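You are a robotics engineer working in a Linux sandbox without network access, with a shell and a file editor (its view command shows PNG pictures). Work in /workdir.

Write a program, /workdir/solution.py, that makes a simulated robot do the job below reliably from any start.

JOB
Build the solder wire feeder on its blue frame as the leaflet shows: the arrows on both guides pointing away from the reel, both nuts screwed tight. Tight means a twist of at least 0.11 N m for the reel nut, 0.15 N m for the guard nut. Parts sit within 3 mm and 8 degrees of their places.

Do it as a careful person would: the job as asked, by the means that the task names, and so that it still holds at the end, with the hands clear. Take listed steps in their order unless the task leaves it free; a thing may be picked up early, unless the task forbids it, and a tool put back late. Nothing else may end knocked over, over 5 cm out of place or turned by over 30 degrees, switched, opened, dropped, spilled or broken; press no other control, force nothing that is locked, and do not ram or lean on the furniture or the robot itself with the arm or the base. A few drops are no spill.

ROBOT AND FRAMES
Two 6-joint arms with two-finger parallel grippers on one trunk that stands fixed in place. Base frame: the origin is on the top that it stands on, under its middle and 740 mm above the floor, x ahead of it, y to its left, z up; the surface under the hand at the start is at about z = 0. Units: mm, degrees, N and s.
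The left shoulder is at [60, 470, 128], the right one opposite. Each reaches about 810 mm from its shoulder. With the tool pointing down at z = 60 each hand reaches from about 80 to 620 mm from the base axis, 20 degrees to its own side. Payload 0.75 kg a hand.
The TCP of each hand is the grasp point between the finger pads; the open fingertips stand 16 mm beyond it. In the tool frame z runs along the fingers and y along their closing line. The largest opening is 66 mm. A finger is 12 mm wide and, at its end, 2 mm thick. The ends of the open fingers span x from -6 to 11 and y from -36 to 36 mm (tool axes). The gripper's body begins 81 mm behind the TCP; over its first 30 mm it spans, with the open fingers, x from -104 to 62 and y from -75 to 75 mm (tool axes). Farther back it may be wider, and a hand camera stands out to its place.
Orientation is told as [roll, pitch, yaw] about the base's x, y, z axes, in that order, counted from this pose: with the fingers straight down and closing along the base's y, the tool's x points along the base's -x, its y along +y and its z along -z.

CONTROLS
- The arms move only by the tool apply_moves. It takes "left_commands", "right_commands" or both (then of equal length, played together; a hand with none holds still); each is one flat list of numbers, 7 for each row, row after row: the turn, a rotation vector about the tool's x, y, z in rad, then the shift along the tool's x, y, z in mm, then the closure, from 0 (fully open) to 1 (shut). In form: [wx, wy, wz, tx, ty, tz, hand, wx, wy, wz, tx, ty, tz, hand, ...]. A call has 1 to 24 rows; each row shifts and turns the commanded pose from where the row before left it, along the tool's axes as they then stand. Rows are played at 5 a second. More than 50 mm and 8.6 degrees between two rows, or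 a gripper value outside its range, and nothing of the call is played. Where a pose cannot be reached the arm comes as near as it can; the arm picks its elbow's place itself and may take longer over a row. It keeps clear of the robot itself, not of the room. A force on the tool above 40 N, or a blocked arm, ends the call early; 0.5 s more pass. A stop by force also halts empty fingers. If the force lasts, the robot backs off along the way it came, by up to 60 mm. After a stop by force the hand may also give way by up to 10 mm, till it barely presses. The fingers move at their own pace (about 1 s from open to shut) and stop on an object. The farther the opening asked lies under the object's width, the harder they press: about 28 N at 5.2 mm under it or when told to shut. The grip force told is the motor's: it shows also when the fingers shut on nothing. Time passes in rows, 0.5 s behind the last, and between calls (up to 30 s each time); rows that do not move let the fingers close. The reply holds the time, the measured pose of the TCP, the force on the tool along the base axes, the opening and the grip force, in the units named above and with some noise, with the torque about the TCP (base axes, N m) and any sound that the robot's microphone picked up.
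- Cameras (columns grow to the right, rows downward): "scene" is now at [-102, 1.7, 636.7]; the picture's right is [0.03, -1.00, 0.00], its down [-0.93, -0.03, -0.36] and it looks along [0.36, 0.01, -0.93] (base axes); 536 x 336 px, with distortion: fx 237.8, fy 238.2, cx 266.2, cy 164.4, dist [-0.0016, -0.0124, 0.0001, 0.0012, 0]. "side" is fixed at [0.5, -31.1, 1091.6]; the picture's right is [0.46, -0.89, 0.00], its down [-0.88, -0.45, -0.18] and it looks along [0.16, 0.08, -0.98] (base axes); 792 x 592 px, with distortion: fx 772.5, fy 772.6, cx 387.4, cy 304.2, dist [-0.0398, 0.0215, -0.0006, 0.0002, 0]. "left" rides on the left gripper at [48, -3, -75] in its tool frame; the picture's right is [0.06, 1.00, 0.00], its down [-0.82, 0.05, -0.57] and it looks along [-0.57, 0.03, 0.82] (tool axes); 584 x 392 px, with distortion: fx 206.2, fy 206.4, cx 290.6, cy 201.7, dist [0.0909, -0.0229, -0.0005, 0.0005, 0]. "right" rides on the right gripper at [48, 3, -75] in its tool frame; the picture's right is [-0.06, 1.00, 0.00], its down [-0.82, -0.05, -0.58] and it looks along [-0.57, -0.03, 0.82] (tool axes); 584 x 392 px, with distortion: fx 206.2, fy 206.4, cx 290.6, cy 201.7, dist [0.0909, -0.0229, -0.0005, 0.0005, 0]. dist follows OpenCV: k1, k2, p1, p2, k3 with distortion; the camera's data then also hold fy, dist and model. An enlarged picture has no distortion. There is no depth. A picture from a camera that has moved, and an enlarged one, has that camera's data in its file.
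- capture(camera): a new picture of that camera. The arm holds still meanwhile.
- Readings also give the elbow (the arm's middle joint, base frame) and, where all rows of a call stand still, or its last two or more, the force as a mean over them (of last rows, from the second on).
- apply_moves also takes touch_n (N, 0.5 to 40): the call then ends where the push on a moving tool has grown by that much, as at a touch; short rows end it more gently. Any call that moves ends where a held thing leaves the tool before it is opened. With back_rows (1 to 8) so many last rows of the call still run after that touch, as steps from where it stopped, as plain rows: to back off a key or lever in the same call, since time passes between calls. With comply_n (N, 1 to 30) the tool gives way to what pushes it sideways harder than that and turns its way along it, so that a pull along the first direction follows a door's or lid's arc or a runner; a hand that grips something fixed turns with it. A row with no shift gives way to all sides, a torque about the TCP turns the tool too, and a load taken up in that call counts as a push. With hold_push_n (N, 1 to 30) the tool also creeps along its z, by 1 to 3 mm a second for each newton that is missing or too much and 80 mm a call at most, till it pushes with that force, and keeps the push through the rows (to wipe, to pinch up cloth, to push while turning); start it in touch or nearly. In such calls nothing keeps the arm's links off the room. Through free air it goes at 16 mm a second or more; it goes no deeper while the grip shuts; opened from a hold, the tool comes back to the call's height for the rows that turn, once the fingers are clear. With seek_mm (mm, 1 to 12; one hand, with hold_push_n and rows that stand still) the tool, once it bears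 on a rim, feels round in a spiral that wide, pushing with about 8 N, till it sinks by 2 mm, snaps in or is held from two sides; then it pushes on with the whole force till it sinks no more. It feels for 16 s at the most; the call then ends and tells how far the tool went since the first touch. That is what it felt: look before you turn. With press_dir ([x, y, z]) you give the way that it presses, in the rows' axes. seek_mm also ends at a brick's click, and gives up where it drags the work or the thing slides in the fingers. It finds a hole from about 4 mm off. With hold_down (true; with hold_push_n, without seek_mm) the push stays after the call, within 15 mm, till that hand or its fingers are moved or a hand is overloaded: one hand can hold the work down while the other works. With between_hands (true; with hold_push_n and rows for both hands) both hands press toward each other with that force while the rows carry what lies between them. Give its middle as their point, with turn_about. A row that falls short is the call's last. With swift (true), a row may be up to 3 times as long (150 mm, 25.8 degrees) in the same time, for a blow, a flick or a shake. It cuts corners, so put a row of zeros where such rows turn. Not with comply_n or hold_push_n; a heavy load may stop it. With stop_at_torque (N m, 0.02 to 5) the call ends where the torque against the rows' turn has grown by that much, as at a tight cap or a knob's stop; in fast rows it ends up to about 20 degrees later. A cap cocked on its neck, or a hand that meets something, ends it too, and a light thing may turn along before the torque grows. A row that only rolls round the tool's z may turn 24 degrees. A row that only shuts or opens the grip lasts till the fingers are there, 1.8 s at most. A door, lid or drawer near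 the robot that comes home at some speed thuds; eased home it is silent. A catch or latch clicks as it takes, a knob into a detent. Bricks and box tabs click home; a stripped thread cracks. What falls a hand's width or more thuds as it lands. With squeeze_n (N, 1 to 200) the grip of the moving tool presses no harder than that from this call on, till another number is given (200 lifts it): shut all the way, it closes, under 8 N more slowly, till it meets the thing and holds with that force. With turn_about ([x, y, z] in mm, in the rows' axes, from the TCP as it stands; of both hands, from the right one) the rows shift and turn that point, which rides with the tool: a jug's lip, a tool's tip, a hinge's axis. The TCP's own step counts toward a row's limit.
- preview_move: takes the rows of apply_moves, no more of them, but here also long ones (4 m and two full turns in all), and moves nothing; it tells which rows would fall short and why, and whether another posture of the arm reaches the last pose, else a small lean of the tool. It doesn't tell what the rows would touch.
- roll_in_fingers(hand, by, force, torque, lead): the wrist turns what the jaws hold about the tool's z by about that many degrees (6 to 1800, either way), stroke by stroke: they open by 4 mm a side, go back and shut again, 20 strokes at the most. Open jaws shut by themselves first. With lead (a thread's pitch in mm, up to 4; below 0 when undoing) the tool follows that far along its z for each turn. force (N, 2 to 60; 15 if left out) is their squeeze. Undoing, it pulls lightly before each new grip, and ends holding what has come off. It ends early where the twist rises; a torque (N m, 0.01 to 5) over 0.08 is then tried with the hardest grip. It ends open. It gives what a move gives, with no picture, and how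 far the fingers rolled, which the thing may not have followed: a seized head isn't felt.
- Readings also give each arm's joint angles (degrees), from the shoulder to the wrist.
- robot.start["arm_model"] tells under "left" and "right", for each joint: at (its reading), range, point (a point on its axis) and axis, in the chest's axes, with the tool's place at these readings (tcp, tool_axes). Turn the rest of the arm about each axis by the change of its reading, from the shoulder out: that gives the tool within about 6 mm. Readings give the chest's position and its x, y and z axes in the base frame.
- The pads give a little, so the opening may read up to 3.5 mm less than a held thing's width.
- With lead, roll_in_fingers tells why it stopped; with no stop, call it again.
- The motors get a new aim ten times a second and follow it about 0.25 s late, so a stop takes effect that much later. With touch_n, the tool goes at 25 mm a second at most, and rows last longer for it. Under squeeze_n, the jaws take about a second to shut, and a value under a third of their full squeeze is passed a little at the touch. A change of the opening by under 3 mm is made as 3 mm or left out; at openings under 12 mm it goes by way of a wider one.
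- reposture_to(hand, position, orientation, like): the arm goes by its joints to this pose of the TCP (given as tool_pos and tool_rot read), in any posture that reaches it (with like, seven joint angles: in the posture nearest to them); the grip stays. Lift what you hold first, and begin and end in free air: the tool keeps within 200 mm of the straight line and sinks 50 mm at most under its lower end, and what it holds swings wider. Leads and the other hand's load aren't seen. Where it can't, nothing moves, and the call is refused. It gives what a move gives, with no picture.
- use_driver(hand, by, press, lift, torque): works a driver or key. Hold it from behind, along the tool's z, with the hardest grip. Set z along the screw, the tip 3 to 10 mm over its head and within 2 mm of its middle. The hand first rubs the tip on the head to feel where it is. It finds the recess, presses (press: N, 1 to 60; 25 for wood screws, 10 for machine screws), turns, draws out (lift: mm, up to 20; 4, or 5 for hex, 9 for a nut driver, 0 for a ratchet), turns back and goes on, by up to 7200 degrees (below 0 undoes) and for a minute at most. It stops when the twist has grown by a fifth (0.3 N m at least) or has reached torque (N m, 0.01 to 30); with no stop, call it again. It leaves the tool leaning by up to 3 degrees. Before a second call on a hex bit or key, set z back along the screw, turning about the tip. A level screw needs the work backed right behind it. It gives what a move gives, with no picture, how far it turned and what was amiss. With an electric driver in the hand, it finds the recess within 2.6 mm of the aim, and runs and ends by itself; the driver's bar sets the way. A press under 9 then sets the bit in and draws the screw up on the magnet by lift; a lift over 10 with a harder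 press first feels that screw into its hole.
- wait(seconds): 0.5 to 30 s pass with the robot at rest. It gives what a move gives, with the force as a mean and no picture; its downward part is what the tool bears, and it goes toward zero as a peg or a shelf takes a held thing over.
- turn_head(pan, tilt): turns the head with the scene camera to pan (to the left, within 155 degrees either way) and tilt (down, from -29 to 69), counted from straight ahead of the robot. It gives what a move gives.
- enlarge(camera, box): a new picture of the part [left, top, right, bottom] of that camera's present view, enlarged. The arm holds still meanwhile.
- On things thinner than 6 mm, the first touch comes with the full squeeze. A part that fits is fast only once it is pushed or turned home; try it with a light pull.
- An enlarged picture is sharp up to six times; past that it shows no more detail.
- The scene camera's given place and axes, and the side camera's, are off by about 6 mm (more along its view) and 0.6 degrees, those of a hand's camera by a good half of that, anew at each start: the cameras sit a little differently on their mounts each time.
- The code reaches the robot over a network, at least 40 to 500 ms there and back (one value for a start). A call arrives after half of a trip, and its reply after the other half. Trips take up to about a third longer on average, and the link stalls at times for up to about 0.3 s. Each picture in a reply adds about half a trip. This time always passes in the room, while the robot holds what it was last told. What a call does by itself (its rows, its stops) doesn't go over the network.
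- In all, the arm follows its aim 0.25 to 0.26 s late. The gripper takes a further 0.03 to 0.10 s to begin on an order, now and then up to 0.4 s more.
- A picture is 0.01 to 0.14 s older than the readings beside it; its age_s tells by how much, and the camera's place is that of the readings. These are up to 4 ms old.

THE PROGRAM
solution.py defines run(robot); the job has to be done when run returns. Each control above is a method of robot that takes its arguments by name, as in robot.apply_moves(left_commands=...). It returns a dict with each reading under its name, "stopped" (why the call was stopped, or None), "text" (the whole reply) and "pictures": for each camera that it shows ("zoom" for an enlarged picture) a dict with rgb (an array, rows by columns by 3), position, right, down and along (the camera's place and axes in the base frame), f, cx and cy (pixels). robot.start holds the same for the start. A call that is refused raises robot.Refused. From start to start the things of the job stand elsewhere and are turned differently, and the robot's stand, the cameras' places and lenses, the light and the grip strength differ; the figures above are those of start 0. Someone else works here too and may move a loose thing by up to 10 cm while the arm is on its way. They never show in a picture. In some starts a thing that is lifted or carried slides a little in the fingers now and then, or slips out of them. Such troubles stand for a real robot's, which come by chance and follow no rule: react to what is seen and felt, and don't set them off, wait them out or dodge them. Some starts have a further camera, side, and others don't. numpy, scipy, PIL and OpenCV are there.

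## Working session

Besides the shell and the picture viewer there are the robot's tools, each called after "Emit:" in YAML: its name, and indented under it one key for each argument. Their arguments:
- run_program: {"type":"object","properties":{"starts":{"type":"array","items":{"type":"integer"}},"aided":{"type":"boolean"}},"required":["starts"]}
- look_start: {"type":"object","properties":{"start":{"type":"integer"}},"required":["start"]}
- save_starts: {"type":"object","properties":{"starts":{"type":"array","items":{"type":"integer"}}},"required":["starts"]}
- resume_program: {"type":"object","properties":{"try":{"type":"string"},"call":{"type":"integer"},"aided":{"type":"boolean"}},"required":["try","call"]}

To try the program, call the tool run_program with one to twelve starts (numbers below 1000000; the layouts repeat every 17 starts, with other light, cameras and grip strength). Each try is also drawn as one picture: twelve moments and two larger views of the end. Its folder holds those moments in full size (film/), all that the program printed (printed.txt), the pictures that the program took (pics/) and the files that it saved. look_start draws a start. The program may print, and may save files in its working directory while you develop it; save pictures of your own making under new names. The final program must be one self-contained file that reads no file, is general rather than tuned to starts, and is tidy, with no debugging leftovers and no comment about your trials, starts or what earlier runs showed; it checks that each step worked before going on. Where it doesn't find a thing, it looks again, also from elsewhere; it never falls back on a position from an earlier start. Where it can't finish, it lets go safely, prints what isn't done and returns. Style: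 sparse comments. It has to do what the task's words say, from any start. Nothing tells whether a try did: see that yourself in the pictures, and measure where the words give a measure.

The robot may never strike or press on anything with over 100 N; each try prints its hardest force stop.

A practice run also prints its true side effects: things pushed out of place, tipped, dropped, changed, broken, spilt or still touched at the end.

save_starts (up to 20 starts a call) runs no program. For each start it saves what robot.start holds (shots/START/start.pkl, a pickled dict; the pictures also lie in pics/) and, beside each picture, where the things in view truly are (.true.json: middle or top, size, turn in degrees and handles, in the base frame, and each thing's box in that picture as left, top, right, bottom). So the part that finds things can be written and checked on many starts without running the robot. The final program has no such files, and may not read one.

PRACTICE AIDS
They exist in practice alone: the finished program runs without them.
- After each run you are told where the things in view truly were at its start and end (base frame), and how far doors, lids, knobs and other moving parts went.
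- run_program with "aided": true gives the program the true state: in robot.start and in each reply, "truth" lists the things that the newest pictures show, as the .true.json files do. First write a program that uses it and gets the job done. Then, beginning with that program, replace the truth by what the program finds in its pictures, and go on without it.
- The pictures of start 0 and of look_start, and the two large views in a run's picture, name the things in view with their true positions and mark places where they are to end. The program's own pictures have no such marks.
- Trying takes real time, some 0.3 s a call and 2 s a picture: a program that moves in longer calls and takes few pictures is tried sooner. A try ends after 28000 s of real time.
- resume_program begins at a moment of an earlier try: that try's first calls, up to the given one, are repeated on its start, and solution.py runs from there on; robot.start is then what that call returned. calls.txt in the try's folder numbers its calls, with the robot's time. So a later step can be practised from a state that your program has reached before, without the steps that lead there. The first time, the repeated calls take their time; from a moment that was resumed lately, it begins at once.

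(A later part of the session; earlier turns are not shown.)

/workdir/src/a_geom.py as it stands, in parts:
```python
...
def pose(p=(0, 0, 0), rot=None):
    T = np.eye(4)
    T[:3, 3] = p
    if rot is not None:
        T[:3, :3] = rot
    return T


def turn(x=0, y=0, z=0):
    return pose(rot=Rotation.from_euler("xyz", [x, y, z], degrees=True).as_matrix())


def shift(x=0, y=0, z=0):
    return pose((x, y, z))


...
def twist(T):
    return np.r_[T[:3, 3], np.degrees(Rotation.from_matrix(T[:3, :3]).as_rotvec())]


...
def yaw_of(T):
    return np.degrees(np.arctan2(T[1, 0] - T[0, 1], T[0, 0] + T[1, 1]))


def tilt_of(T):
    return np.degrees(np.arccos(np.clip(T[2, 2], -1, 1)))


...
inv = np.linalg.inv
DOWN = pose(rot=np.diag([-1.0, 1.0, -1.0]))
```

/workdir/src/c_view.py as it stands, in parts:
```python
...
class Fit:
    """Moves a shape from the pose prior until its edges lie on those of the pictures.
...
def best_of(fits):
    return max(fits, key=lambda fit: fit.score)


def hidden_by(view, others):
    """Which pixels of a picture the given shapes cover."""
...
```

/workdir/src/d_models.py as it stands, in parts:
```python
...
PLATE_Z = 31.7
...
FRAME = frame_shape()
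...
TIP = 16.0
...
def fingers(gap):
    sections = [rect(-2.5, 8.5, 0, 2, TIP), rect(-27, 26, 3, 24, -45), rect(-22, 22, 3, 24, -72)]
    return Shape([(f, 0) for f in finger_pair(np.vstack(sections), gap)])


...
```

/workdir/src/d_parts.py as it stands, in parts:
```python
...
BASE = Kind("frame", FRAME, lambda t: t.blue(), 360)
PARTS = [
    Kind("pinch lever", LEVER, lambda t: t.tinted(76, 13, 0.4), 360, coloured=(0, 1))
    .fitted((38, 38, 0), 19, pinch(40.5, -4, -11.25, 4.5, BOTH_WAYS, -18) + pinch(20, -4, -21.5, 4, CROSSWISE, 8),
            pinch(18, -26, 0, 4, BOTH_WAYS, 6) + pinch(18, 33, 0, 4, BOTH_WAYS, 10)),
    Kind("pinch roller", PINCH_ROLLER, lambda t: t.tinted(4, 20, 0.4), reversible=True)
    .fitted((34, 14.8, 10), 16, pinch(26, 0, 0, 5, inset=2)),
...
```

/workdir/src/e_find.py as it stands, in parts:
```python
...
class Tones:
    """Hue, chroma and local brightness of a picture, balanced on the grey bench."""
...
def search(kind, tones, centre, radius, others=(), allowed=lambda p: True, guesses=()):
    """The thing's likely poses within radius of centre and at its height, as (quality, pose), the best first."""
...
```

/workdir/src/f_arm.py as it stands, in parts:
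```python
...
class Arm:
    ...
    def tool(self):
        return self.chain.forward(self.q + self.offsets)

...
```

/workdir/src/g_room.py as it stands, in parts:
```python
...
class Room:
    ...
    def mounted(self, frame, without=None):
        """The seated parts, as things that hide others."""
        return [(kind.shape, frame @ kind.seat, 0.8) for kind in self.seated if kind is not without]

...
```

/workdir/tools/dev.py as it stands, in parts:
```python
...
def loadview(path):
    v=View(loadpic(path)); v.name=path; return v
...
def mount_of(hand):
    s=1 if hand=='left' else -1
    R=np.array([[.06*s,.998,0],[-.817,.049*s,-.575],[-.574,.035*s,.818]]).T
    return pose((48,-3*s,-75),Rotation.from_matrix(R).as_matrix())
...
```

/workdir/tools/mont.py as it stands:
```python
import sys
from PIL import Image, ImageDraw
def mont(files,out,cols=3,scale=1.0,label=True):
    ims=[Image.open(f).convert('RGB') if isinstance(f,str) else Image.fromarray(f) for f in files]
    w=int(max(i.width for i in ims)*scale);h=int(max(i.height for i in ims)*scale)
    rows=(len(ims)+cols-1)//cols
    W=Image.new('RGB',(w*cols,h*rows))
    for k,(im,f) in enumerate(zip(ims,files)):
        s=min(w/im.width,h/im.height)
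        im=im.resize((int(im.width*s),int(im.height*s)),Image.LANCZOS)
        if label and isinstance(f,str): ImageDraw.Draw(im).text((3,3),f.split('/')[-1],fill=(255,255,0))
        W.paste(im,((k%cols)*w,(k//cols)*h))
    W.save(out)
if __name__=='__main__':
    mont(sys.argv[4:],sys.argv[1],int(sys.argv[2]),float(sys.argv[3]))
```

```bash
cd /workdir; P=runs/037_start102/pics; python3 tools/mont.py /tmp/m102.png 4 0.8 $P/756_zoom.png $P/759_zoom.png $P/762_zoom.png $P/771_zoom.png $P/777_zoom.png $P/785_zoom.png $P/799_zoom.png $P/813_zoom.png $P/829_zoom.png $P/847_zoom.png $P/862_zoom.png $P/877_zoom.png; python3 tools/mont.py /tmp/m102b.png 3 1 $P/757_left.png $P/760_left.png $P/763_left.png $P/778_left.png $P/818_left.png $P/867_left.png; cat tools/dev.py | head -80
```

```text
import sys,json,pickle,glob,os,time
sys.path.insert(0,'/workdir/tools')
for _f in sorted(glob.glob('/workdir/src/*.py')):
    exec(compile(open(_f).read(),_f,'exec'))
from PIL import Image
from mont import mont
np.set_printoptions(precision=2,suppress=True,linewidth=170)
def loadpic(path):
    path=path.replace('.png','')
    d=json.load(open(path+'.json')); d['rgb']=np.array(Image.open(path+'.png').convert('RGB')); return d
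def loadview(path):
    v=View(loadpic(path)); v.name=path; return v
def draw(view,items,scale=2,crop=None):
    im=cv2.resize(view.rgb.astype(np.uint8),None,fx=scale,fy=scale,interpolation=cv2.INTER_CUBIC)
    for it in items:
        shape,T=it[:2]; oth=it[2] if len(it)>2 else ()
        t=Trace(shape,T,view,oth,spacing=3.0)
        for (u,v),s in zip(t.uv,t.solid):
            cv2.circle(im,(int(((u+.5)*scale-.5)*16),int(((v+.5)*scale-.5)*16)),12,(0,255,0) if s>=0 else (255,0,255),-1,cv2.LINE_AA,4)
    if crop is not None: im=im[int(crop[1]*scale):int(crop[3]*scale),int(crop[0]*scale):int(crop[2]*scale)]
    return im
import importlib.util as _iu
class _PM: pass
pm={k:v for k,v in globals().items() if not k.startswith('__')}
exec(open('/workdir/tools/pmodels.py').read(),pm)
def mount_of(hand):
    s=1 if hand=='left' else -1
    R=np.array([[.06*s,.998,0],[-.817,.049*s,-.575],[-.574,.035*s,.818]]).T
    return pose((48,-3*s,-75),Rotation.from_matrix(R).as_matrix())
def bundle(model,P,free,groups,sched=(2,1.2,.8,.6,.5,.5),psig=3.0,verbose=True):
    """groups: dicts views,T,others,(spread,axes,prior)"""
    P=dict(P);P0=dict(P);nf=len(free)
    pts=lambda P: np.vstack([v for grp in model(P) for v,_ in grp])
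    for mm in sched:
        sh=Shape(*model(P)); V0=sh.points
        dV=np.array([(pts({**P,k:P[k]+.01})-V0)/.01 for k in free]) if nf else np.zeros((0,)+V0.shape)
        for g in groups:
            g['tr']=[t for t in (Trace(sh,g['T'],v,g.get('others',())) for v in g['views']) if len(t.uv)>3]
            for t in g['tr']:
                t.reach=float(np.clip(mm*np.median(t.px_per_mm),2,40)); t.search(t.reach*1.5)
                t.dl=dV[:,t.i]*(1-t.t[:,None])+dV[:,t.j]*t.t[:,None]
        for narrow in (.7,.5,.35):
            n=nf+6*len(groups);H=np.zeros((n,n));b=np.zeros(n)
            H[:nf,:nf]=np.eye(nf)/psig**2; b[:nf]=[(P0[k]-P[k])/psig**2 for k in free]
            for gi,g in enumerate(groups):
                ix=np.r_[np.arange(nf),nf+6*gi+np.arange(6)]
                g.setdefault('prior',g['T'].copy()); A=g['prior']
                S=1/np.square(np.array(g.get('spread',[20,20,20,10,10,10.])))
                H[ix[nf:],ix[nf:]]+=S; b[ix[nf:]]-=S*twist(inv(A)@g['T'])
                for t in g['tr']:
                    gap,merit=t.match(g['T'],max(t.reach*narrow,.8))
                    Jp=t.jacobian(g['T'],g['T'])
                    J=np.c_[np.einsum('knc,nc->nk',t.dl,Jp[:,:3]),Jp]
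                    w=.25*merit*t.weight/(.3**2+(.12*t.px_per_mm)**2)
                    H[np.ix_(ix,ix)]+=J.T@(J*w[:,None]); b[ix]+=J.T@(w*gap)
            d=np.linalg.solve(H,b)
            for k,x in zip(free,d): P[k]+=x
            for gi,g in enumerate(groups):
                g['T']=g['T']@untwist(d[nf+6*gi:nf+6*gi+6])
                for t in g['tr']: t.local=t.local+np.einsum('k,knc->nc',d[:nf],t.dl)
    sd=np.sqrt(np.diag(np.linalg.inv(H)))
    if verbose: print(' '.join(f'{k}={P[k]:.2f}({s:.2f})' for k,s in zip(free,sd)))
    return P
def truth_of(S):
    out={}
    for f in glob.glob(f'/workdir/shots/{S%17}/pics/000_*.true.json'):
        for t in json.load(open(f))['things']:
            o={'pinch lever':(0,-7.5),'inlet guide':(4,0),'outlet guide':(3,0),'roller guard':(0,33.5)}.get(t['name'],(0,0))
            out[t['name']]=shift(*t['centre'][:2],31.7 if t['name']=='feeder frame' else 0)@turn(z=t['yaw'])@shift(-o[0],-o[1],0)
    return out
def LOG(*a): print(*a)
def SHOW(*a): pass
def fits_of(run):
    out=[]
    with open(f'/workdir/runs/{run}/fits.pkl','rb') as f:
        while True:
            try: out.append(pickle.load(f))
            except EOFError: return out
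def pics_of(run):
    """call number -> picture file"""
```

View /tmp/m102.png

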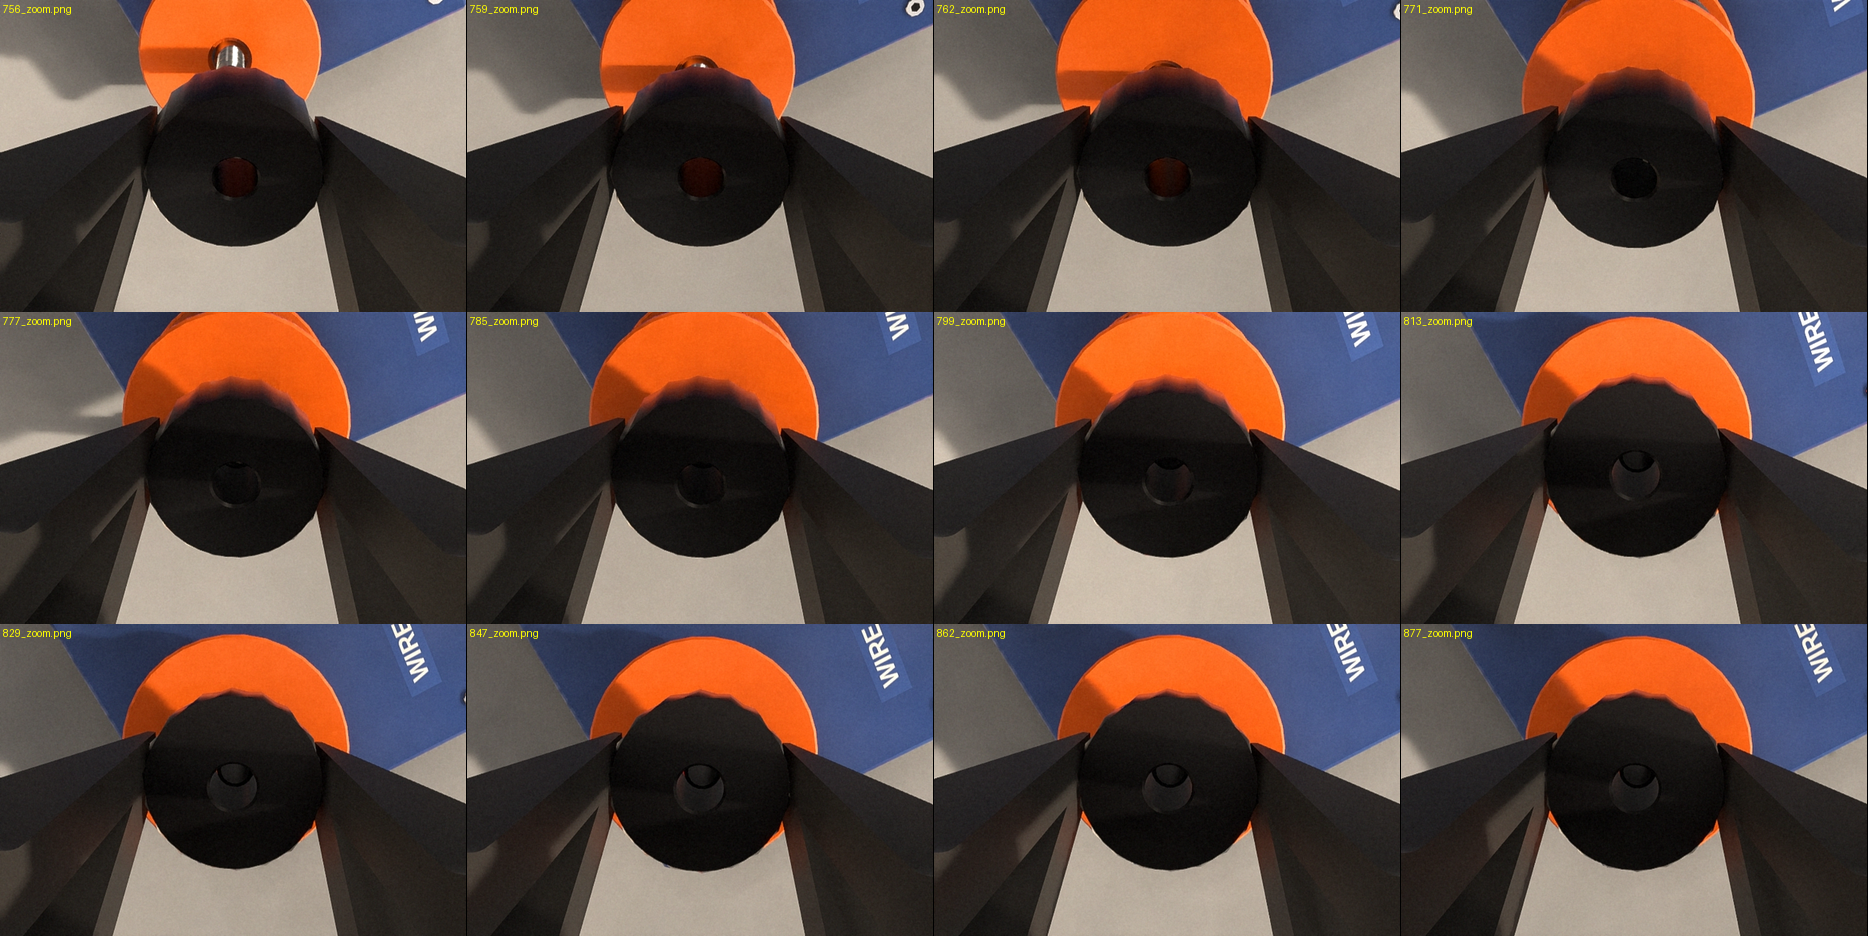

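View /tmp/m102b.png

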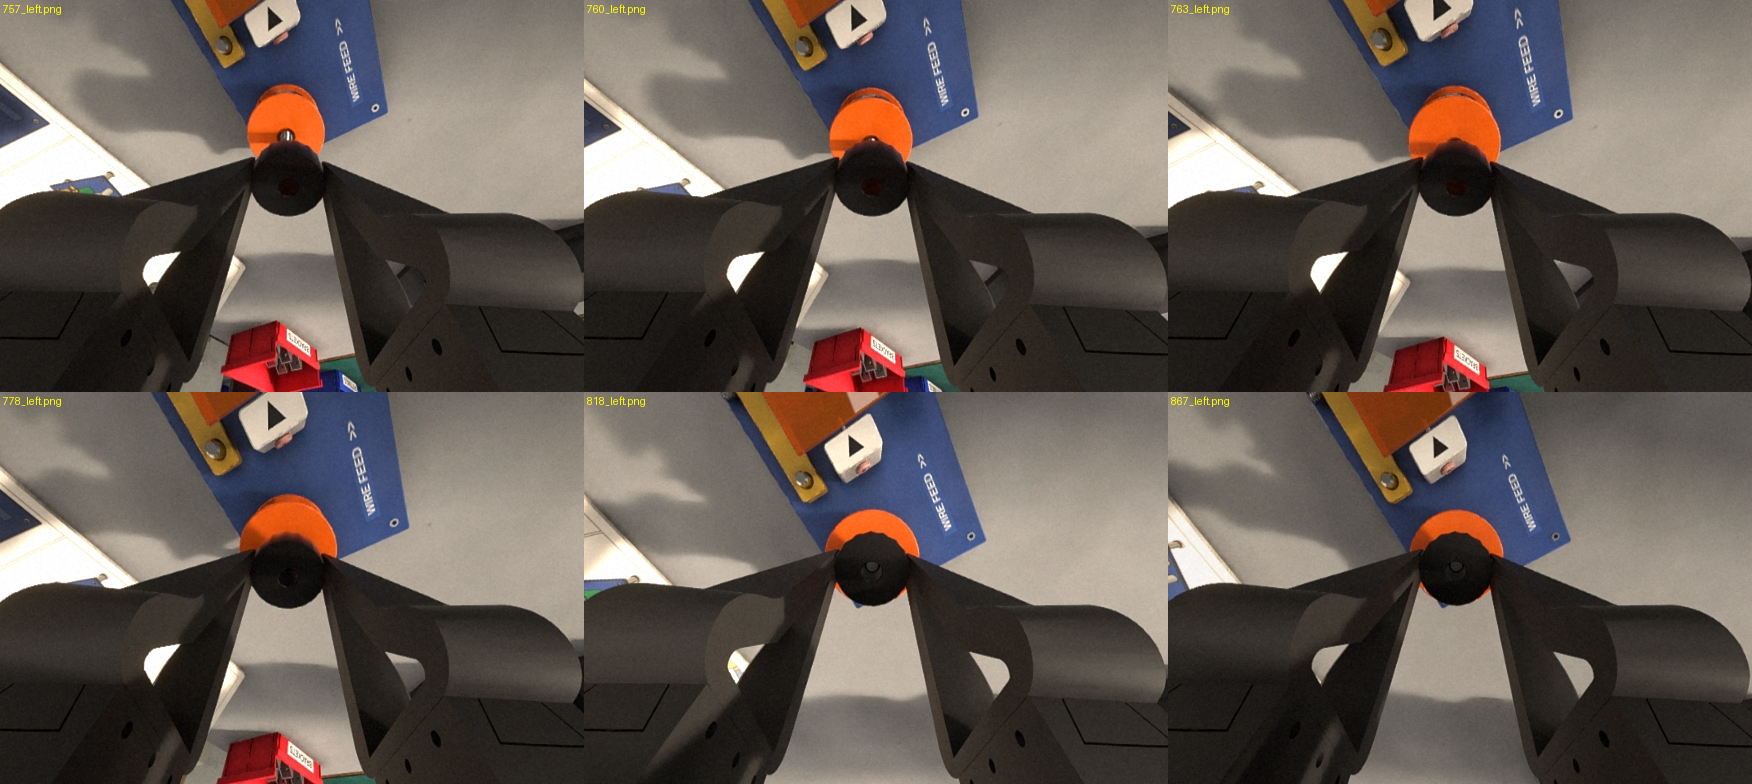

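```bash
cd /workdir; cat > /tmp/k2.py <<'E'
exec(open('/workdir/tools/dev.py').read())
d='/workdir/runs/037_start102/pics/'
kind=PARTS[-1]
M=mount_of('left')
seated=PARTS[:-1]
class RR(Room):
    def __init__(s): s.seated=list(seated)
room=RR()
prior=None; held=None
for z,l in [(756,757),(759,760),(762,763),(771,None),(777,778),(785,None),(789,790),(799,None),(803,804),(813,None),(817,818),(829,None),(835,836),(854,855),(866,867)]:
    vz=loadview(d+f'{z}_zoom.png'); tool=vz.pose@inv(M); fing=(fingers(32),tool,1.5)
    if held is None: held=inv(kind.grasps[0].tool)
    pivot=tool@shift(2,0,TIP-3)
    fits=[Fit(kind.shape,[vz],pivot@shift(x,0,zz)@turn(y=sw)@inv(pivot)@tool@held,[3,2,3,1.5,6,.01],pivot,[fing],(2,1,.4)) for x in (-2,0,2) for zz in (-2,0,2) for sw in (-10,0,10)]
    f=best_of(fits); held=inv(tool)@f.pose
    s=f'{z} tool {tool[:3,3].round(1)} tilt {tilt_of(tool@DOWN):.1f} nut {f.score:.2f} {f.pose[:3,3].round(1)} tilt {tilt_of(f.pose):.1f} held {twist(held@kind.grasps[0].tool).round(1)}'
    views=[vz]
    if l: views=[loadview(d+f'{l}_left.png'),vz]
    cov=[fing,(kind.shape,f.pose,0.8)]
    if prior is None:
        r=search(BASE,Tones(views[0],hidden_by(views[0],cov)),np.r_[tool[:2,3],PLATE_Z],190,cov); prior=r[0][1]
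    T=prior
    for reach in ((4,2),(2,1,.5)):
        g=Fit(FRAME,views,T,[5,5,3,3,3,3] if l else [2,2,2,1,1,1],others=cov+room.mounted(T),reach=reach); T=g.pose
    if l: prior=T
    print(s); print(f'     frame {g.score:.2f}/{g.weakest:.2f} {T[:3,3].round(1)} tilt {tilt_of(T):.1f} yaw {yaw_of(T):.1f} miss {twist(inv(T@kind.seat)@f.pose).round(1)}')
E
python3 /tmp/k2.py; cat src/d_models.py | sed -n 1,100p
```

```text
756 tool [187.   89.6 146.7] tilt 2.7 nut 0.66 [189.   89.2 122.4] tilt 1.7 held [-0.3 -1.3  0.8  0.2  1.5  0. ]
     frame 0.70/0.64 [167.1  25.1  28.9] tilt 3.1 yaw -93.5 miss [  2.9   0.6  46.9   1.5   2.  150.4]
759 tool [187.1  88.6 134. ] tilt 2.5 nut 0.64 [189.1  88.  109.7] tilt 1.6 held [-0.3 -1.4  0.9  0.2  1.4 -0. ]
     frame 0.67/0.64 [166.4  25.1  28.7] tilt 3.0 yaw -93.5 miss [  3.3   0.7  34.2   1.2   2.  150.3]
762 tool [188.3  92.1 119.4] tilt 2.6 nut 0.62 [190.5  91.3  95.1] tilt 2.2 held [-0.3 -1.4  0.9  0.2  1.4 -0. ]
     frame 0.65/0.63 [165.3  24.9  28.7] tilt 3.3 yaw -93.7 miss [ -0.5   2.5  19.5   0.2   1.5 150.6]
771 tool [187.9  89.6 107.6] tilt 3.6 nut 0.61 [190.4  88.8  83.5] tilt 1.9 held [-0.3 -1.8  0.7 -1.7  0.5 -0. ]
     frame 0.71/0.57 [165.1  25.   28.7] tilt 3.1 yaw -93.7 miss [  1.9   1.8   8.1   1.3   1.7 150.4]
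777 tool [184.5  91.1 121.5] tilt 4.3 nut 0.59 [187.5  90.5  97.1] tilt 6.0 held [ 1.1 -1.6  1.1 -1.4 -4.4 -0.1]
     frame 0.36/0.10 [165.6  26.9  25.8] tilt 2.3 yaw -93.6 miss [ -1.   -2.4  21.7   3.1  -4.3 150.5]
785 tool [189.8 104.5 110.3] tilt 4.9 nut 0.58 [192.3 102.8  85.2] tilt 3.5 held [ 0.9 -1.7  1.8 -1.5 -4.6 -0.1]
     frame 0.15/0.02 [168.9  28.1  27.7] tilt 2.7 yaw -93.8 miss [-12.1  -1.9   7.1  -1.5  -2.7 151.4]
789 tool [185.2 104.1 118.9] tilt 4.5 nut 0.59 [188.2 103.5  93.1] tilt 7.2 held [ 1.5 -1.6  2.7 -1.  -9.1 -0.2]
     frame 0.35/0.08 [166.   31.5  23.4] tilt 2.9 yaw -92.1 miss [-10.2  -2.5  19.    4.   -7.2 149.5]
799 tool [185.8 115.2 109.5] tilt 6.8 nut 0.60 [188.2 113.7  83. ] tilt 6.0 held [  1.8  -1.5   3.4  -0.4 -11.2  -0.3]
     frame 0.10/0.10 [163.8  31.4  23.6] tilt 6.4 yaw -95.6 miss [-24.3  -4.3   2.4  -2.8  -5.4 154.9]
803 tool [184.7 112.8 120.1] tilt 7.9 nut 0.66 [186.7 111.2  94. ] tilt 7.6 held [  2.9  -1.6   3.4  -0.8 -14.7  -0.3]
     frame 0.26/0.04 [166.5  31.   21.8] tilt 5.0 yaw -90.4 miss [-18.7  -6.7  21.2   5.5 -11.2 149.2]
813 tool [188.  121.1 110.3] tilt 12.0 nut 0.69 [189.7 117.9  84.1] tilt 6.0 held [  3.3  -1.5   3.6  -0.4 -16.4  -0.4]
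     frame 0.14/0.12 [165.7  31.6  25.2] tilt 5.4 yaw -90.8 miss [-24.   -3.5   8.4   2.6 -12.9 151.3]
817 tool [181.  119.7 118.6] tilt 12.7 nut 0.75 [181.4 116.6  93. ] tilt 5.4 held [  4.1  -1.6   3.3  -1.1 -17.9  -0.4]
     frame 0.27/0.09 [165.1  30.8  19.8] tilt 9.7 yaw -87.8 miss [-23.  -14.   23.6   6.  -16.  147.4]
829 tool [176.9 127.1 108. ] tilt 14.0 nut 0.69 [177.7 123.1  81.9] tilt 3.3 held [  3.4  -1.6   3.6  -0.7 -16.3  -0.4]
     frame 0.10/0.07 [168.5  31.4  19.2] tilt 9.6 yaw -87.7 miss [-26.6 -19.5  15.1   4.4 -16.5 149.5]
835 tool [173.4 124.1 118.1] tilt 14.1 nut 0.77 [173.8 120.5  92.4] tilt 4.3 held [  4.   -1.6   3.5  -1.6 -18.1  -0.3]
     frame 0.18/0.08 [167.6  33.1  14.7] tilt 17.3 yaw -85.7 miss [-24.7 -31.9  26.3   7.5 -25.8 146.2]
854 tool [166.2 126.7 120. ] tilt 15.0 nut 0.78 [166.9 122.6  94.2] tilt 3.8 held [  4.1  -1.7   3.6  -1.7 -18.2  -0.2]
     frame 0.27/0.08 [173.4  37.7   1.4] tilt 24.8 yaw -81.8 miss [-23.6 -54.6  35.2   9.6 -35.5 143.6]
866 tool [159.9 130.7 118.8] tilt 13.6 nut 0.74 [161.1 127.3  92.1] tilt 4.7 held [  3.6  -1.7   4.3  -1.5 -17.8  -0.3]
     frame 0.20/0.03 [173.4  40.7  -1.7] tilt 28.0 yaw -80.5 miss [-28.  -62.   30.6  10.  -40.6 143.5]


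# ---------------------------------------------------------------- the frame and its parts

PLATE_Z = 31.7


def pin(x, y, z0, z1, r, chamfer, rise):
    return lathe(x, y, [(r, z0), (r, z1 - rise), (r - chamfer, z1)])


def puck(r, z0, z1, bevel):
    return lathe(0, 0, [(r - bevel, z0), (r, z0 + bevel), (r, z1 - bevel), (r - bevel, z1)], 32)


def frame_shape():
    solids = [block(-102, 102, -58, 58, -5, 0, 1.5), pin(34, -11.4, 0, 10, 11, 0.7, 0.7),
              pin(34, -45, 0, 30, 7, 0.7, 0.7), pin(64, -45, 0, 30, 7, 0.7, 0.7), pin(-66, 22, 0, 45.7, 5, 0.8, 1.2),
              lathe(34, -11.4, [(4.62, 10), (4.62, 23), (3.04, 25.5)], 6)]
    marks = [(ring(34, -11.4, 25.5, 3.04, 6), 0.5)]
    pins = [(x, y, 0, 11, 2.5, 0.95, 1.4) for x, y in ((76, -7), (76, 10), (-8, -7), (-8, 11))]
    pins += [(74, 38, 0, 16, 3, 1.15, 1.7), (-4, 38, 0, 19, 4, 1.15, 1.7), (64, -45, 30, 43, 3, 1.15, 1.7),
             (34, -45, 30, 56, 3, 1, 1), (-66, 22, 45.7, 59.3, 4, 1, 1)]
    for x, y, z0, z1, r, chamfer, rise in pins:
        solids.append(pin(x, y, z0, z1, r, chamfer, rise))
        marks += [(ring(x, y, z1, r - chamfer), 0.5), (ring(x, y, z1 - rise, r + 0.02), 0.4)]
    for x, y in itertools.product((-92, 92), (-48, 48)):
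        marks += [(ring(x, y, 0.7, 3.1), 1), (ring(x, y, 1.1, 1.4), 0.5)]
    return Shape([(s, 1) for s in solids], marks)


def underside(*holes):
    return [(ring(x, y, -0.02, r), 2) for x, y, r in holes]


def guide_shape(*fittings):
    arrow = np.array([[-4, -5, 28.02], [5, 0, 28.02], [-4, 5, 28.02]])
    return Shape([(block(-8, 8, -15, 15, 0, 28, 0.8, 2.6), 1), *fittings],
                 [(arrow, 2), (rect(-8, 8, -15, 15, 27.2, 2.6), 0.5), *underside((0, -8.8, 3), (0, 8.8, 3))])


def nut_shape(r, z0, z1, collar, bore):
    return Shape([(puck(r, z0, z1, 0.1), 1), (lathe(0, 0, [(collar, 0), (collar, z0)]), 1)],
                 [(ring(0, 0, z1, r - 0.1, 32), 0.5), (ring(0, 0, z0 - 0.02, r - 0.4, 32), 0.5), *underside((0, 0, bore))],
                 [(ring(0, 0, z1 - 0.45, bore), 1)])


FRAME = frame_shape()
SCREEN = Shape([(block(-102, 102, -58, 58, -5, -3), 0)] + [(FRAME.solid(k), 0) for k in range(1, len(FRAME.solids))])
SLAB = Shape([(block(-102, 102, -58, 58, -16, 0), 0)])
LEVER = Shape([(block(-52, 52, -9, 9, 0, 11.3, 1, 2), 1), (block(-14, 6, -31.5, -8, 0, 10, 1, 2), 1),
               (pin(-4, -23.2, 10, 26, 3.45, 1.1, 1.8), 1), (apply(turn(z=90), rod(9, 17, -17, 6, 2.5, 2.5)), 0.3)],
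              [(ring(-4, -23.2, 26, 2.35), 0.5), (rect(-52, 52, -9, 9, 10.3, 2), 0.5), *underside((-42, 0, 4.5), (36, 0, 3.6))],
              [(ring(-42, 0, 10.1, 4.25), 2), (ring(36, 0, 10.1, 3.4), 2)])
PINCH_ROLLER = Shape([(puck(13, 0, 16, 1), 1)],
                     [(ring(0, 0, 16, 7.5), 1), (ring(0, 0, 16, 4.75), 0.5), (ring(0, 0, 15, 13, 32), 0.3)],
                     [(ring(0, 0, 15, 3.75), 1)])
DRIVE_ROLLER = Shape([(puck(12.55, 0, 16, 0.08), 0.4)],
                     [(ring(0, 0, 16, 6.25, 6), 1), (ring(0, 0, 16, 12.47, 32), 0.7),
                      (ring(0, 0, 8.75, 12.85, 32), 1), (ring(0, 0, 7.25, 13.05, 32), 1)],
                     [(ring(0, 0, 14.8, 4.87, 6), 1)])
INLET = guide_shape((rod(8, 18, 0, 18, 1.8, 0.9), 0.3), (rod(-10, -8, 0, 18, 4.8, 4.8), 0.5))
OUTLET = guide_shape((rod(-17.5, -8, 0, 18, 0.7, 1.2), 0.3), (rod(8, 14, 0, 18, 5, 5), 0.5),
                     (rod(14, 24, 0, 18, 2.5, 2.5), 0.5))
GUARD = Shape([(block(-38, 38, -9, 9, 0, 14, 0.9, 2), 1), (block(-38, 38, 9, 76, 0, 3), 1)],
              [(ring(-4, 0, 14, 4.25), 0.5), (ring(26, 0, 14, 4.25), 0.5), (rect(-38, 38, -9, 9, 13.1, 2), 0.5)],
              [(ring(-4, 0, 13, 3.35), 2), (ring(26, 0, 13, 3.35), 2)])
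CORK = Shape([(puck(21, 0, 11, 1.3), 0.7)], [(ring(0, 0, 9.7, 21, 32), 1), (ring(0, 0, 1.3, 21, 32), 1)],
             [(ring(0, 0, 9.5, 5.3), 1)])
REEL = Shape([(puck(27, 32.6, 36, 0.65), 1), (puck(27, 0, 3.4, 0.65), 1), (lathe(0, 0, [(23.7, 3.4), (23.7, 32.6)], 32), 1)],
             [(ring(0, 0, 36, 6.6), 0.5)], [(ring(0, 0, 34.7, 5.3), 1)])
GUARD_NUT = nut_shape(12.6, 7, 19, 7.1, 3.35)
REEL_NUT = nut_shape(16.7, 6, 20, 10, 4.45)


# ---------------------------------------------------------------- the gripper, in its tool frame

TIP = 16.0


def finger_pair(points, gap):
    return [(np.asarray(points, float) + [0, gap / 2, 0]) * [1, side, 1] for side in (-1, 1)]


@functools.lru_cache(None)
def fingers(gap):
    sections = [rect(-2.5, 8.5, 0, 2, TIP), rect(-27, 26, 3, 24, -45), rect(-22, 22, 3, 24, -72)]
    return Shape([(f, 0) for f in finger_pair(np.vstack(sections), gap)])


def finger_outline(gap):
    lines = [[(11.63, 11.29, -4), (8.38, 1.41, 15.02)], [(6.5, 0.26, 16.97), (-0.58, 0.05, 16.2)],
             [(-3.03, 0.27, 13.52), (-15.33, 3.74, -20)]]
    return Shape([], [(f, 1) for line in lines for f in finger_pair(line, gap)])


WRIST = Shape([(block(-36, 36, -78, 78, -115, -75), 0), (block(-106, 0, -28, 28, -150, -81), 0),
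               (block(0, 70, -18, 18, -105, -62), 0), (block(-50, 50, -50, 50, -250, -110), 0)])
MAST = Shape([(lathe(0, 0, [(52, 0), (52, 40), (35, 90)], 12), 0), (np.vstack([ring(0, 0, 60, 22, 8), ring(-100, 0, 620, 22, 8)]), 0)])
LEAFLET = Shape([(np.vstack([rect(0, 10, -215, 215, 0), rect(140, 200, -215, 215, 270)]), 0)])
```

```bash
cd /workdir; ls runs | tail -60 | tr '\n' ' '; echo; for r in runs/035_start*; do if [ -f $r/log.txt ]; then echo $r; awk '/===== reel nut/{p=1} p' $r/log.txt | grep -E " in \[| down \[| seat \[|TROUBLE" | cut -c1-150; fi; done
```

```text
029_start52 029_start53 029_start54 029_start55 029_start56 029_start57 029_start58 029_start59 029_start60 029_start61 029_start62 030_start63 030_start64 030_start65 030_start66 030_start67 030_start68 030_start69 030_start70 030_start71 030_start72 030_start73 030_start74 031_start75 031_start76 031_start77 031_start78 031_start79 031_start80 031_start81 031_start82 031_start83 031_start84 031_start85 031_start86 035_start84 035_start87 035_start88 035_start89 035_start90 035_start91 035_start92 035_start93 035_start94 035_start95 035_start96 035_start97 036_start88 037_start100 037_start101 037_start102 037_start103 037_start104 037_start105 037_start106 037_start107 037_start108 037_start88 037_start98 037_start99 
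```

```bash
cd /workdir; ls runs/031_start75 runs/035_start90 runs/030_start63 | head -30; cat > /tmp/k3.py <<'E'
import glob,re,numpy as np,collections
D=collections.defaultdict(list)
for f in sorted(glob.glob('/workdir/runs/0[23]*/log.txt')):
    if int(f.split('/')[3][:3])<26: continue
    kind=None; seq=[]
    for l in open(f):
        m=re.search(r'===== (.*)',l)
        if m: kind=m.group(1).strip()
        m=re.search(r'\b(in|down|seat) \[([^\]]*)\]',l)
        if m and kind:
            D[(kind,f.split('/')[3])].append((m.group(1),np.array(m.group(2).split(),float)[:3]))
for k in ('guard nut','reel nut'):
    print(k)
    for (kind,r),seq in D.items():
        if kind==k: print('  ',r,' '.join(f"{a}:{np.hypot(*v[:2]):.1f}/{v[2]:.1f}" for a,v in seq))
E
python3 /tmp/k3.py
```

```text
runs/030_start63:
calls.txt
film
film.png
fits.pkl
log.txt
pics
printed.txt
solution.py
v017_survey.jpg
v021_frame.jpg
v024_frame.jpg
v027_frame.jpg
v030_frame.jpg
v033_frame.jpg
v036_frame.jpg
v042_frame.jpg
v045_frame.jpg
v048_frame.jpg
v051_frame.jpg
v054_frame.jpg
v057_frame.jpg
v070_survey.jpg
v074_spot.jpg
v076_refine.jpg
v078_refine.jpg
v083_held.jpg
v085_held.jpg
v086_frame.jpg
v088_held.jpg
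guard nut
   027_start34 in:0.4/9.4 down:0.8/5.1 seat:0.5/5.2
   027_start38 in:0.4/6.1 down:0.7/4.4 seat:0.3/4.7
   027_start39 down:0.7/-0.5 in:0.4/6.3 down:0.7/5.2 seat:0.8/5.2
   027_start41 in:0.9/5.4 down:1.2/5.4 seat:1.3/6.2
   027_start43 in:0.2/6.4 down:0.7/5.4 seat:0.9/5.0
   027_start45 in:0.8/7.7 down:0.1/5.6 seat:0.4/5.8
   027_start47 in:0.9/5.2 down:0.6/5.0 seat:0.8/4.7
   027_start48 in:1.2/5.0 down:1.3/5.0 seat:0.8/5.4
   027_start49 in:0.2/8.0 down:0.8/5.3 seat:0.6/5.3
   027_start50 down:1.1/2.1 in:0.4/5.7 down:0.5/4.4 seat:0.7/5.0
   029_start52 in:1.2/4.2 down:1.1/4.2 seat:1.0/4.3
   029_start53 in:0.8/5.1 down:0.7/5.0 seat:0.7/5.2
   029_start54 in:0.8/6.2 down:0.7/6.0 seat:0.4/5.5
   029_start55 down:2.6/2.7 down:0.9/1.2 in:0.2/7.6 down:0.4/5.3 seat:0.4/5.2
   029_start57 down:1.8/-0.5 in:1.6/5.4 down:1.7/5.4 seat:1.3/5.2
   029_start58 down:1.1/1.9 down:0.8/-0.4 in:1.1/13.2 in:0.9/6.1 down:1.2/4.8 seat:1.5/4.8
   029_start59 down:0.6/-0.2 down:0.2/-0.9 in:0.7/6.9 down:0.8/5.8 seat:0.7/5.4
   029_start60 in:0.6/6.4 down:0.4/6.4 seat:0.6/6.1
   029_start61 in:0.1/5.3 down:0.2/5.2 seat:0.1/5.2
   029_start62 in:0.7/5.2 down:0.6/5.4 seat:0.1/5.9
   030_start63 down:1.1/0.0 down:1.8/-0.6 down:2.9/-0.3 in:0.7/5.3 down:0.6/5.2 seat:0.7/5.3
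   030_start64 in:0.3/5.4 down:0.7/-2.3 seat:0.4/-1.9
   030_start65 in:0.9/4.8 down:0.9/4.8 seat:0.8/5.0
   030_start67 down:1.8/-1.2 down:1.9/-0.2 in:0.8/4.6 down:0.7/4.3 seat:0.7/4.9
   030_start69 in:0.6/5.4 down:0.5/5.4 seat:1.0/4.8
   030_start70 down:3.6/-2.6 in:0.7/5.2 down:0.6/5.3 seat:0.5/5.0
   030_start71 down:1.4/0.2 down:1.9/-0.7 in:1.2/5.4 down:1.2/5.3 seat:0.6/5.4
   030_start72 in:1.1/4.8 down:1.1/4.8 seat:0.5/4.9
   030_start73 down:1.3/-0.3 in:0.5/5.1 down:0.7/4.9 seat:0.7/4.8
   030_start74 down:0.2/-0.7 in:1.1/4.8 down:1.2/4.8 seat:1.1/4.9
reel nut
   027_start34 in:0.9/7.9 down:0.8/6.6 seat:0.6/7.2
   027_start38 in:0.8/7.9 down:0.3/6.6 seat:0.4/6.7
   027_start39 in:1.3/7.1 down:1.2/7.1 seat:1.1/7.1
   027_start41 down:0.9/-1.5 in:1.6/7.0 down:1.5/6.7 seat:1.5/6.9
   027_start43 in:1.0/10.2 in:0.1/7.1 down:0.4/6.9 seat:0.5/6.8
   027_start45 in:0.2/7.1 down:0.3/6.7 seat:0.4/7.1
   027_start47 in:0.8/7.0 down:0.8/6.8 seat:1.0/7.1
   027_start48 in:0.9/8.2 down:1.3/7.1 seat:1.8/7.4
   027_start49 down:1.5/-0.7 in:1.6/6.8 down:1.3/6.8 seat:1.4/6.8
   027_start50 in:1.2/7.5 down:1.3/7.5 seat:1.2/7.3
   028_start1 down:0.6/-1.9
   028_start5 down:0.7/0.5
   029_start53 in:0.6/7.1 down:0.7/7.1 seat:1.1/7.1
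   029_start54 down:0.8/-1.0 in:0.3/7.6 down:0.4/7.3 seat:0.5/6.9
   029_start55 in:0.2/7.1 down:0.4/7.0 seat:0.3/6.8
   029_start57 in:2.2/10.4 in:1.1/6.1 down:1.4/6.1 seat:1.1/6.6
   029_start58 down:1.3/-1.5 in:0.6/6.9 down:0.6/6.9 seat:0.1/6.9
   029_start60 in:0.3/7.1 down:0.5/6.8 seat:0.4/7.5
   029_start61 in:1.3/7.1 down:1.1/6.4 seat:1.5/6.7
   029_start62 in:0.7/7.4 down:0.7/7.2 seat:0.6/7.1
   030_start63 in:0.4/7.2 down:0.4/6.9 seat:0.2/7.2
   030_start65 in:1.2/7.6 down:1.3/7.2 seat:1.5/7.3
   030_start67 in:1.0/6.8 down:1.1/6.5 seat:1.0/6.4
   030_start68 in:0.5/7.2 down:0.7/7.1 seat:0.1/7.2
   030_start69 in:1.2/7.6 down:1.1/7.4 seat:1.3/7.5
   030_start70 in:0.9/7.2 down:0.7/7.0 seat:1.0/7.2
   030_start71 down:3.5/1.2 in:0.8/7.1 down:0.8/7.0 seat:0.4/7.3
   030_start72 in:0.7/7.3 down:0.7/6.4 seat:0.4/7.0
   030_start73 in:0.1/7.1 down:0.2/7.1 seat:0.4/7.2
   030_start74 in:1.5/6.8 down:1.3/6.9 seat:1.5/7.0
```

```bash
cd /workdir; ls tools; cat tools/build.py; sed -n '/^class Fit/,$p' src/c_view.py; sed -n '/def mounted/,/^$/p;/def survey/,/^$/p' src/g_room.py; ls -la runs/036_start88 | head; tail -30 runs/036_start88/solution.py
```

```text
bias.py
build.py
dev.py
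devhooks.py
ed.py
held.py
lg.sh
lint.py
mont.py
plot.py
pmodels.py
import sys,glob
s=''.join(open(f).read() for f in sorted(glob.glob('/workdir/src/*.py')))
if 'final' in sys.argv: s=''.join(l for l in s.splitlines(True) if not l.rstrip().endswith('# dev'))
else: s+=open('/workdir/tools/devhooks.py').read()+''.join(open(f).read() for f in sys.argv[1:])
compile(s,'solution.py','exec'); open('/workdir/solution.py','w').write(s); print(len(s.splitlines()),'lines')
class Fit:
    """Moves a shape from the pose prior until its edges lie on those of the pictures.

    spread is the prior's uncertainty (3 x mm, 3 x degrees) along and about axes. score tells how well the
    edges fit, from 0 to 1, and weakest the same for those that fix its x or its y.
    """

    def __init__(self, shape, views, prior, spread, axes=None, others=(), reach=(3, 1.2, 0.5), key=None, start=None):
        axes = prior if axes is None else axes
        stiffness = np.diag(1 / np.square(np.asarray(spread, float)))
        T = prior if start is None else start
        self.pose, self.score, self.weakest, self.count, self.spread = T, 0.0, 0.0, 0, np.asarray(spread, float)
        for mm in reach:
            traces = [t for t in (Trace(shape, T, v, others) for v in views) if len(t.uv) > 3]
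            if not traces:
                return
            for t in traces:
                t.reach = float(np.clip(mm * np.median(t.px_per_mm), 2.0, 40))
                t.search(t.reach * 1.5, key(t.view) if key else None)
            for narrow in (0.8, 0.6, 0.45, 0.35, 0.35):
                H = stiffness.copy()
                g = -stiffness @ twist(inv(axes) @ T @ inv(prior) @ axes)
                for t in traces:
                    gap, merit = t.match(T, max(t.reach * narrow, 0.8))
                    J = t.jacobian(T, axes)
                    w = 0.25 * merit * t.weight / (0.3 ** 2 + (0.12 * t.px_per_mm) ** 2 + (0.1 * t.reach) ** 2)
                    H += J.T @ (J * w[:, None])
                    g += J.T @ (w * gap)
                T = axes @ untwist(np.linalg.solve(H, g)) @ inv(axes) @ T
        merit = np.concatenate([t.match(T, np.hypot(0.7, 0.2 * t.px_per_mm))[1] for t in traces])
        weight = np.concatenate([t.weight for t in traces])
        self.pose, self.traces, self.count = T, traces, len(weight)
        self.score = float(merit @ weight / weight.sum())
        telling = np.vstack([t.jacobian(T, T)[:, :2] / t.px_per_mm[:, None] for t in traces]) ** 2 * weight[:, None]
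        self.weakest = float((merit @ telling / (telling.sum(0) + 5)).min())
        self.spread = np.sqrt(np.diag(inv(H)))


def best_of(fits):
    return max(fits, key=lambda fit: fit.score)


def hidden_by(view, others):
    """Which pixels of a picture the given shapes cover."""
    width, height = view.size
    uv = np.stack(np.meshgrid(np.arange(1.5, width, 4), np.arange(1.5, height, 4)), -1)
    eye = view.pose[:3, 3]
    X = eye + 600 * view.rays(uv)
    hidden = np.any([shape.hides(apply(inv(T), eye), apply(inv(T), X), margin) for shape, T, margin in others], axis=0)
    return cv2.resize(hidden.reshape(uv.shape[:2]).astype(np.uint8), (int(width), int(height)), interpolation=cv2.INTER_NEAREST)
    def survey(self):
        """Finds the frame and the loose parts with the head camera."""
        self.robot.turn_head(pan=0, tilt=69)
        view = self.overview = self.panorama()
        if self.leaflet is None:
            merit, leaflet = find_leaflet(view)
            self.leaflet = leaflet if merit > 0.08 else None
        if self.frame is None:
            finds = search(BASE, Tones(view), np.array([250, 0, PLATE_Z]), 720, allowed=self.on_bench)
            self.frame = upright(finds[0][1], PLATE_Z) if finds and finds[0][0] > 0.6 else None
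        built = [] if self.frame is None else [(shape, T, 3) for shape, T, _ in [(FRAME, self.frame, 0), *self.mounted(self.frame)]]
        tones = Tones(view, hidden_by(view, built) if built else None)
        finds = [(quality, kind, upright(T, 0)) for kind in PARTS if kind not in self.seated
                 for quality, T in search(kind, tones, np.array([250.0, 0, 0]), 720, built, self.on_bench)]
        found = {}
        for quality, kind, T in sorted(finds, key=lambda f: -f[0]):
            taken = [*found.values(), *(P for other, P in self.absent if other is kind)]
            if quality > 0.72 and kind not in found and all(norm(P[:2, 3] - T[:2, 3]) > 20 for P in taken):
                found[kind] = T
                if kind not in self.loose or all(kind.differs(T, old[kind]) for old in (self.loose, self.glimpsed) if kind in old):
                    self.loose[kind] = T
                    LOG(f"survey {kind.name} {quality:.2f} {T[:3, 3].round()} {yaw_of(T):.0f}")  # dev
        self.glimpsed = found
        LOG("unseen", [k.name for k in PARTS if k not in found and k not in self.seated])  # dev
        SHOW("survey", [view], [(kind.shape, T, []) for kind, T in found.items()])  # dev

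    def mounted(self, frame, without=None):
        """The seated parts, as things that hide others."""
        return [(kind.shape, frame @ kind.seat, 0.8) for kind in self.seated if kind is not without]

total 1364
drwxr-xr-x   3 agent agent    4096 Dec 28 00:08 .
drwxr-xr-x 155 agent agent    4096 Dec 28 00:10 ..
-rw-r--r--   1 agent agent    4832 Jan  1  1970 calls.txt
drwxr-xr-x   2 agent agent    4096 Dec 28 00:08 film
-rw-r--r--   1 agent agent 1363074 Jan  1  1970 film.png
-rw-r--r--   1 agent agent    4256 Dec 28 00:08 printed.txt
-rw-r--r--   1 agent agent     317 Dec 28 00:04 solution.py
def run(robot):
    print({k: v for k, v in robot.start.items() if k.startswith("right") and k != "pictures"})
    for row in ([0, 0, 0, 0, 0, 8, 0.3], [0, 0, 0, 0, 0, -40, 0.3], [0, 0, 0, -3, 0, 0, 0.3]):
        r = robot.apply_moves(right_commands=row)
        print(list(r), r["stopped"], "\n", r["text"][:1500])
```

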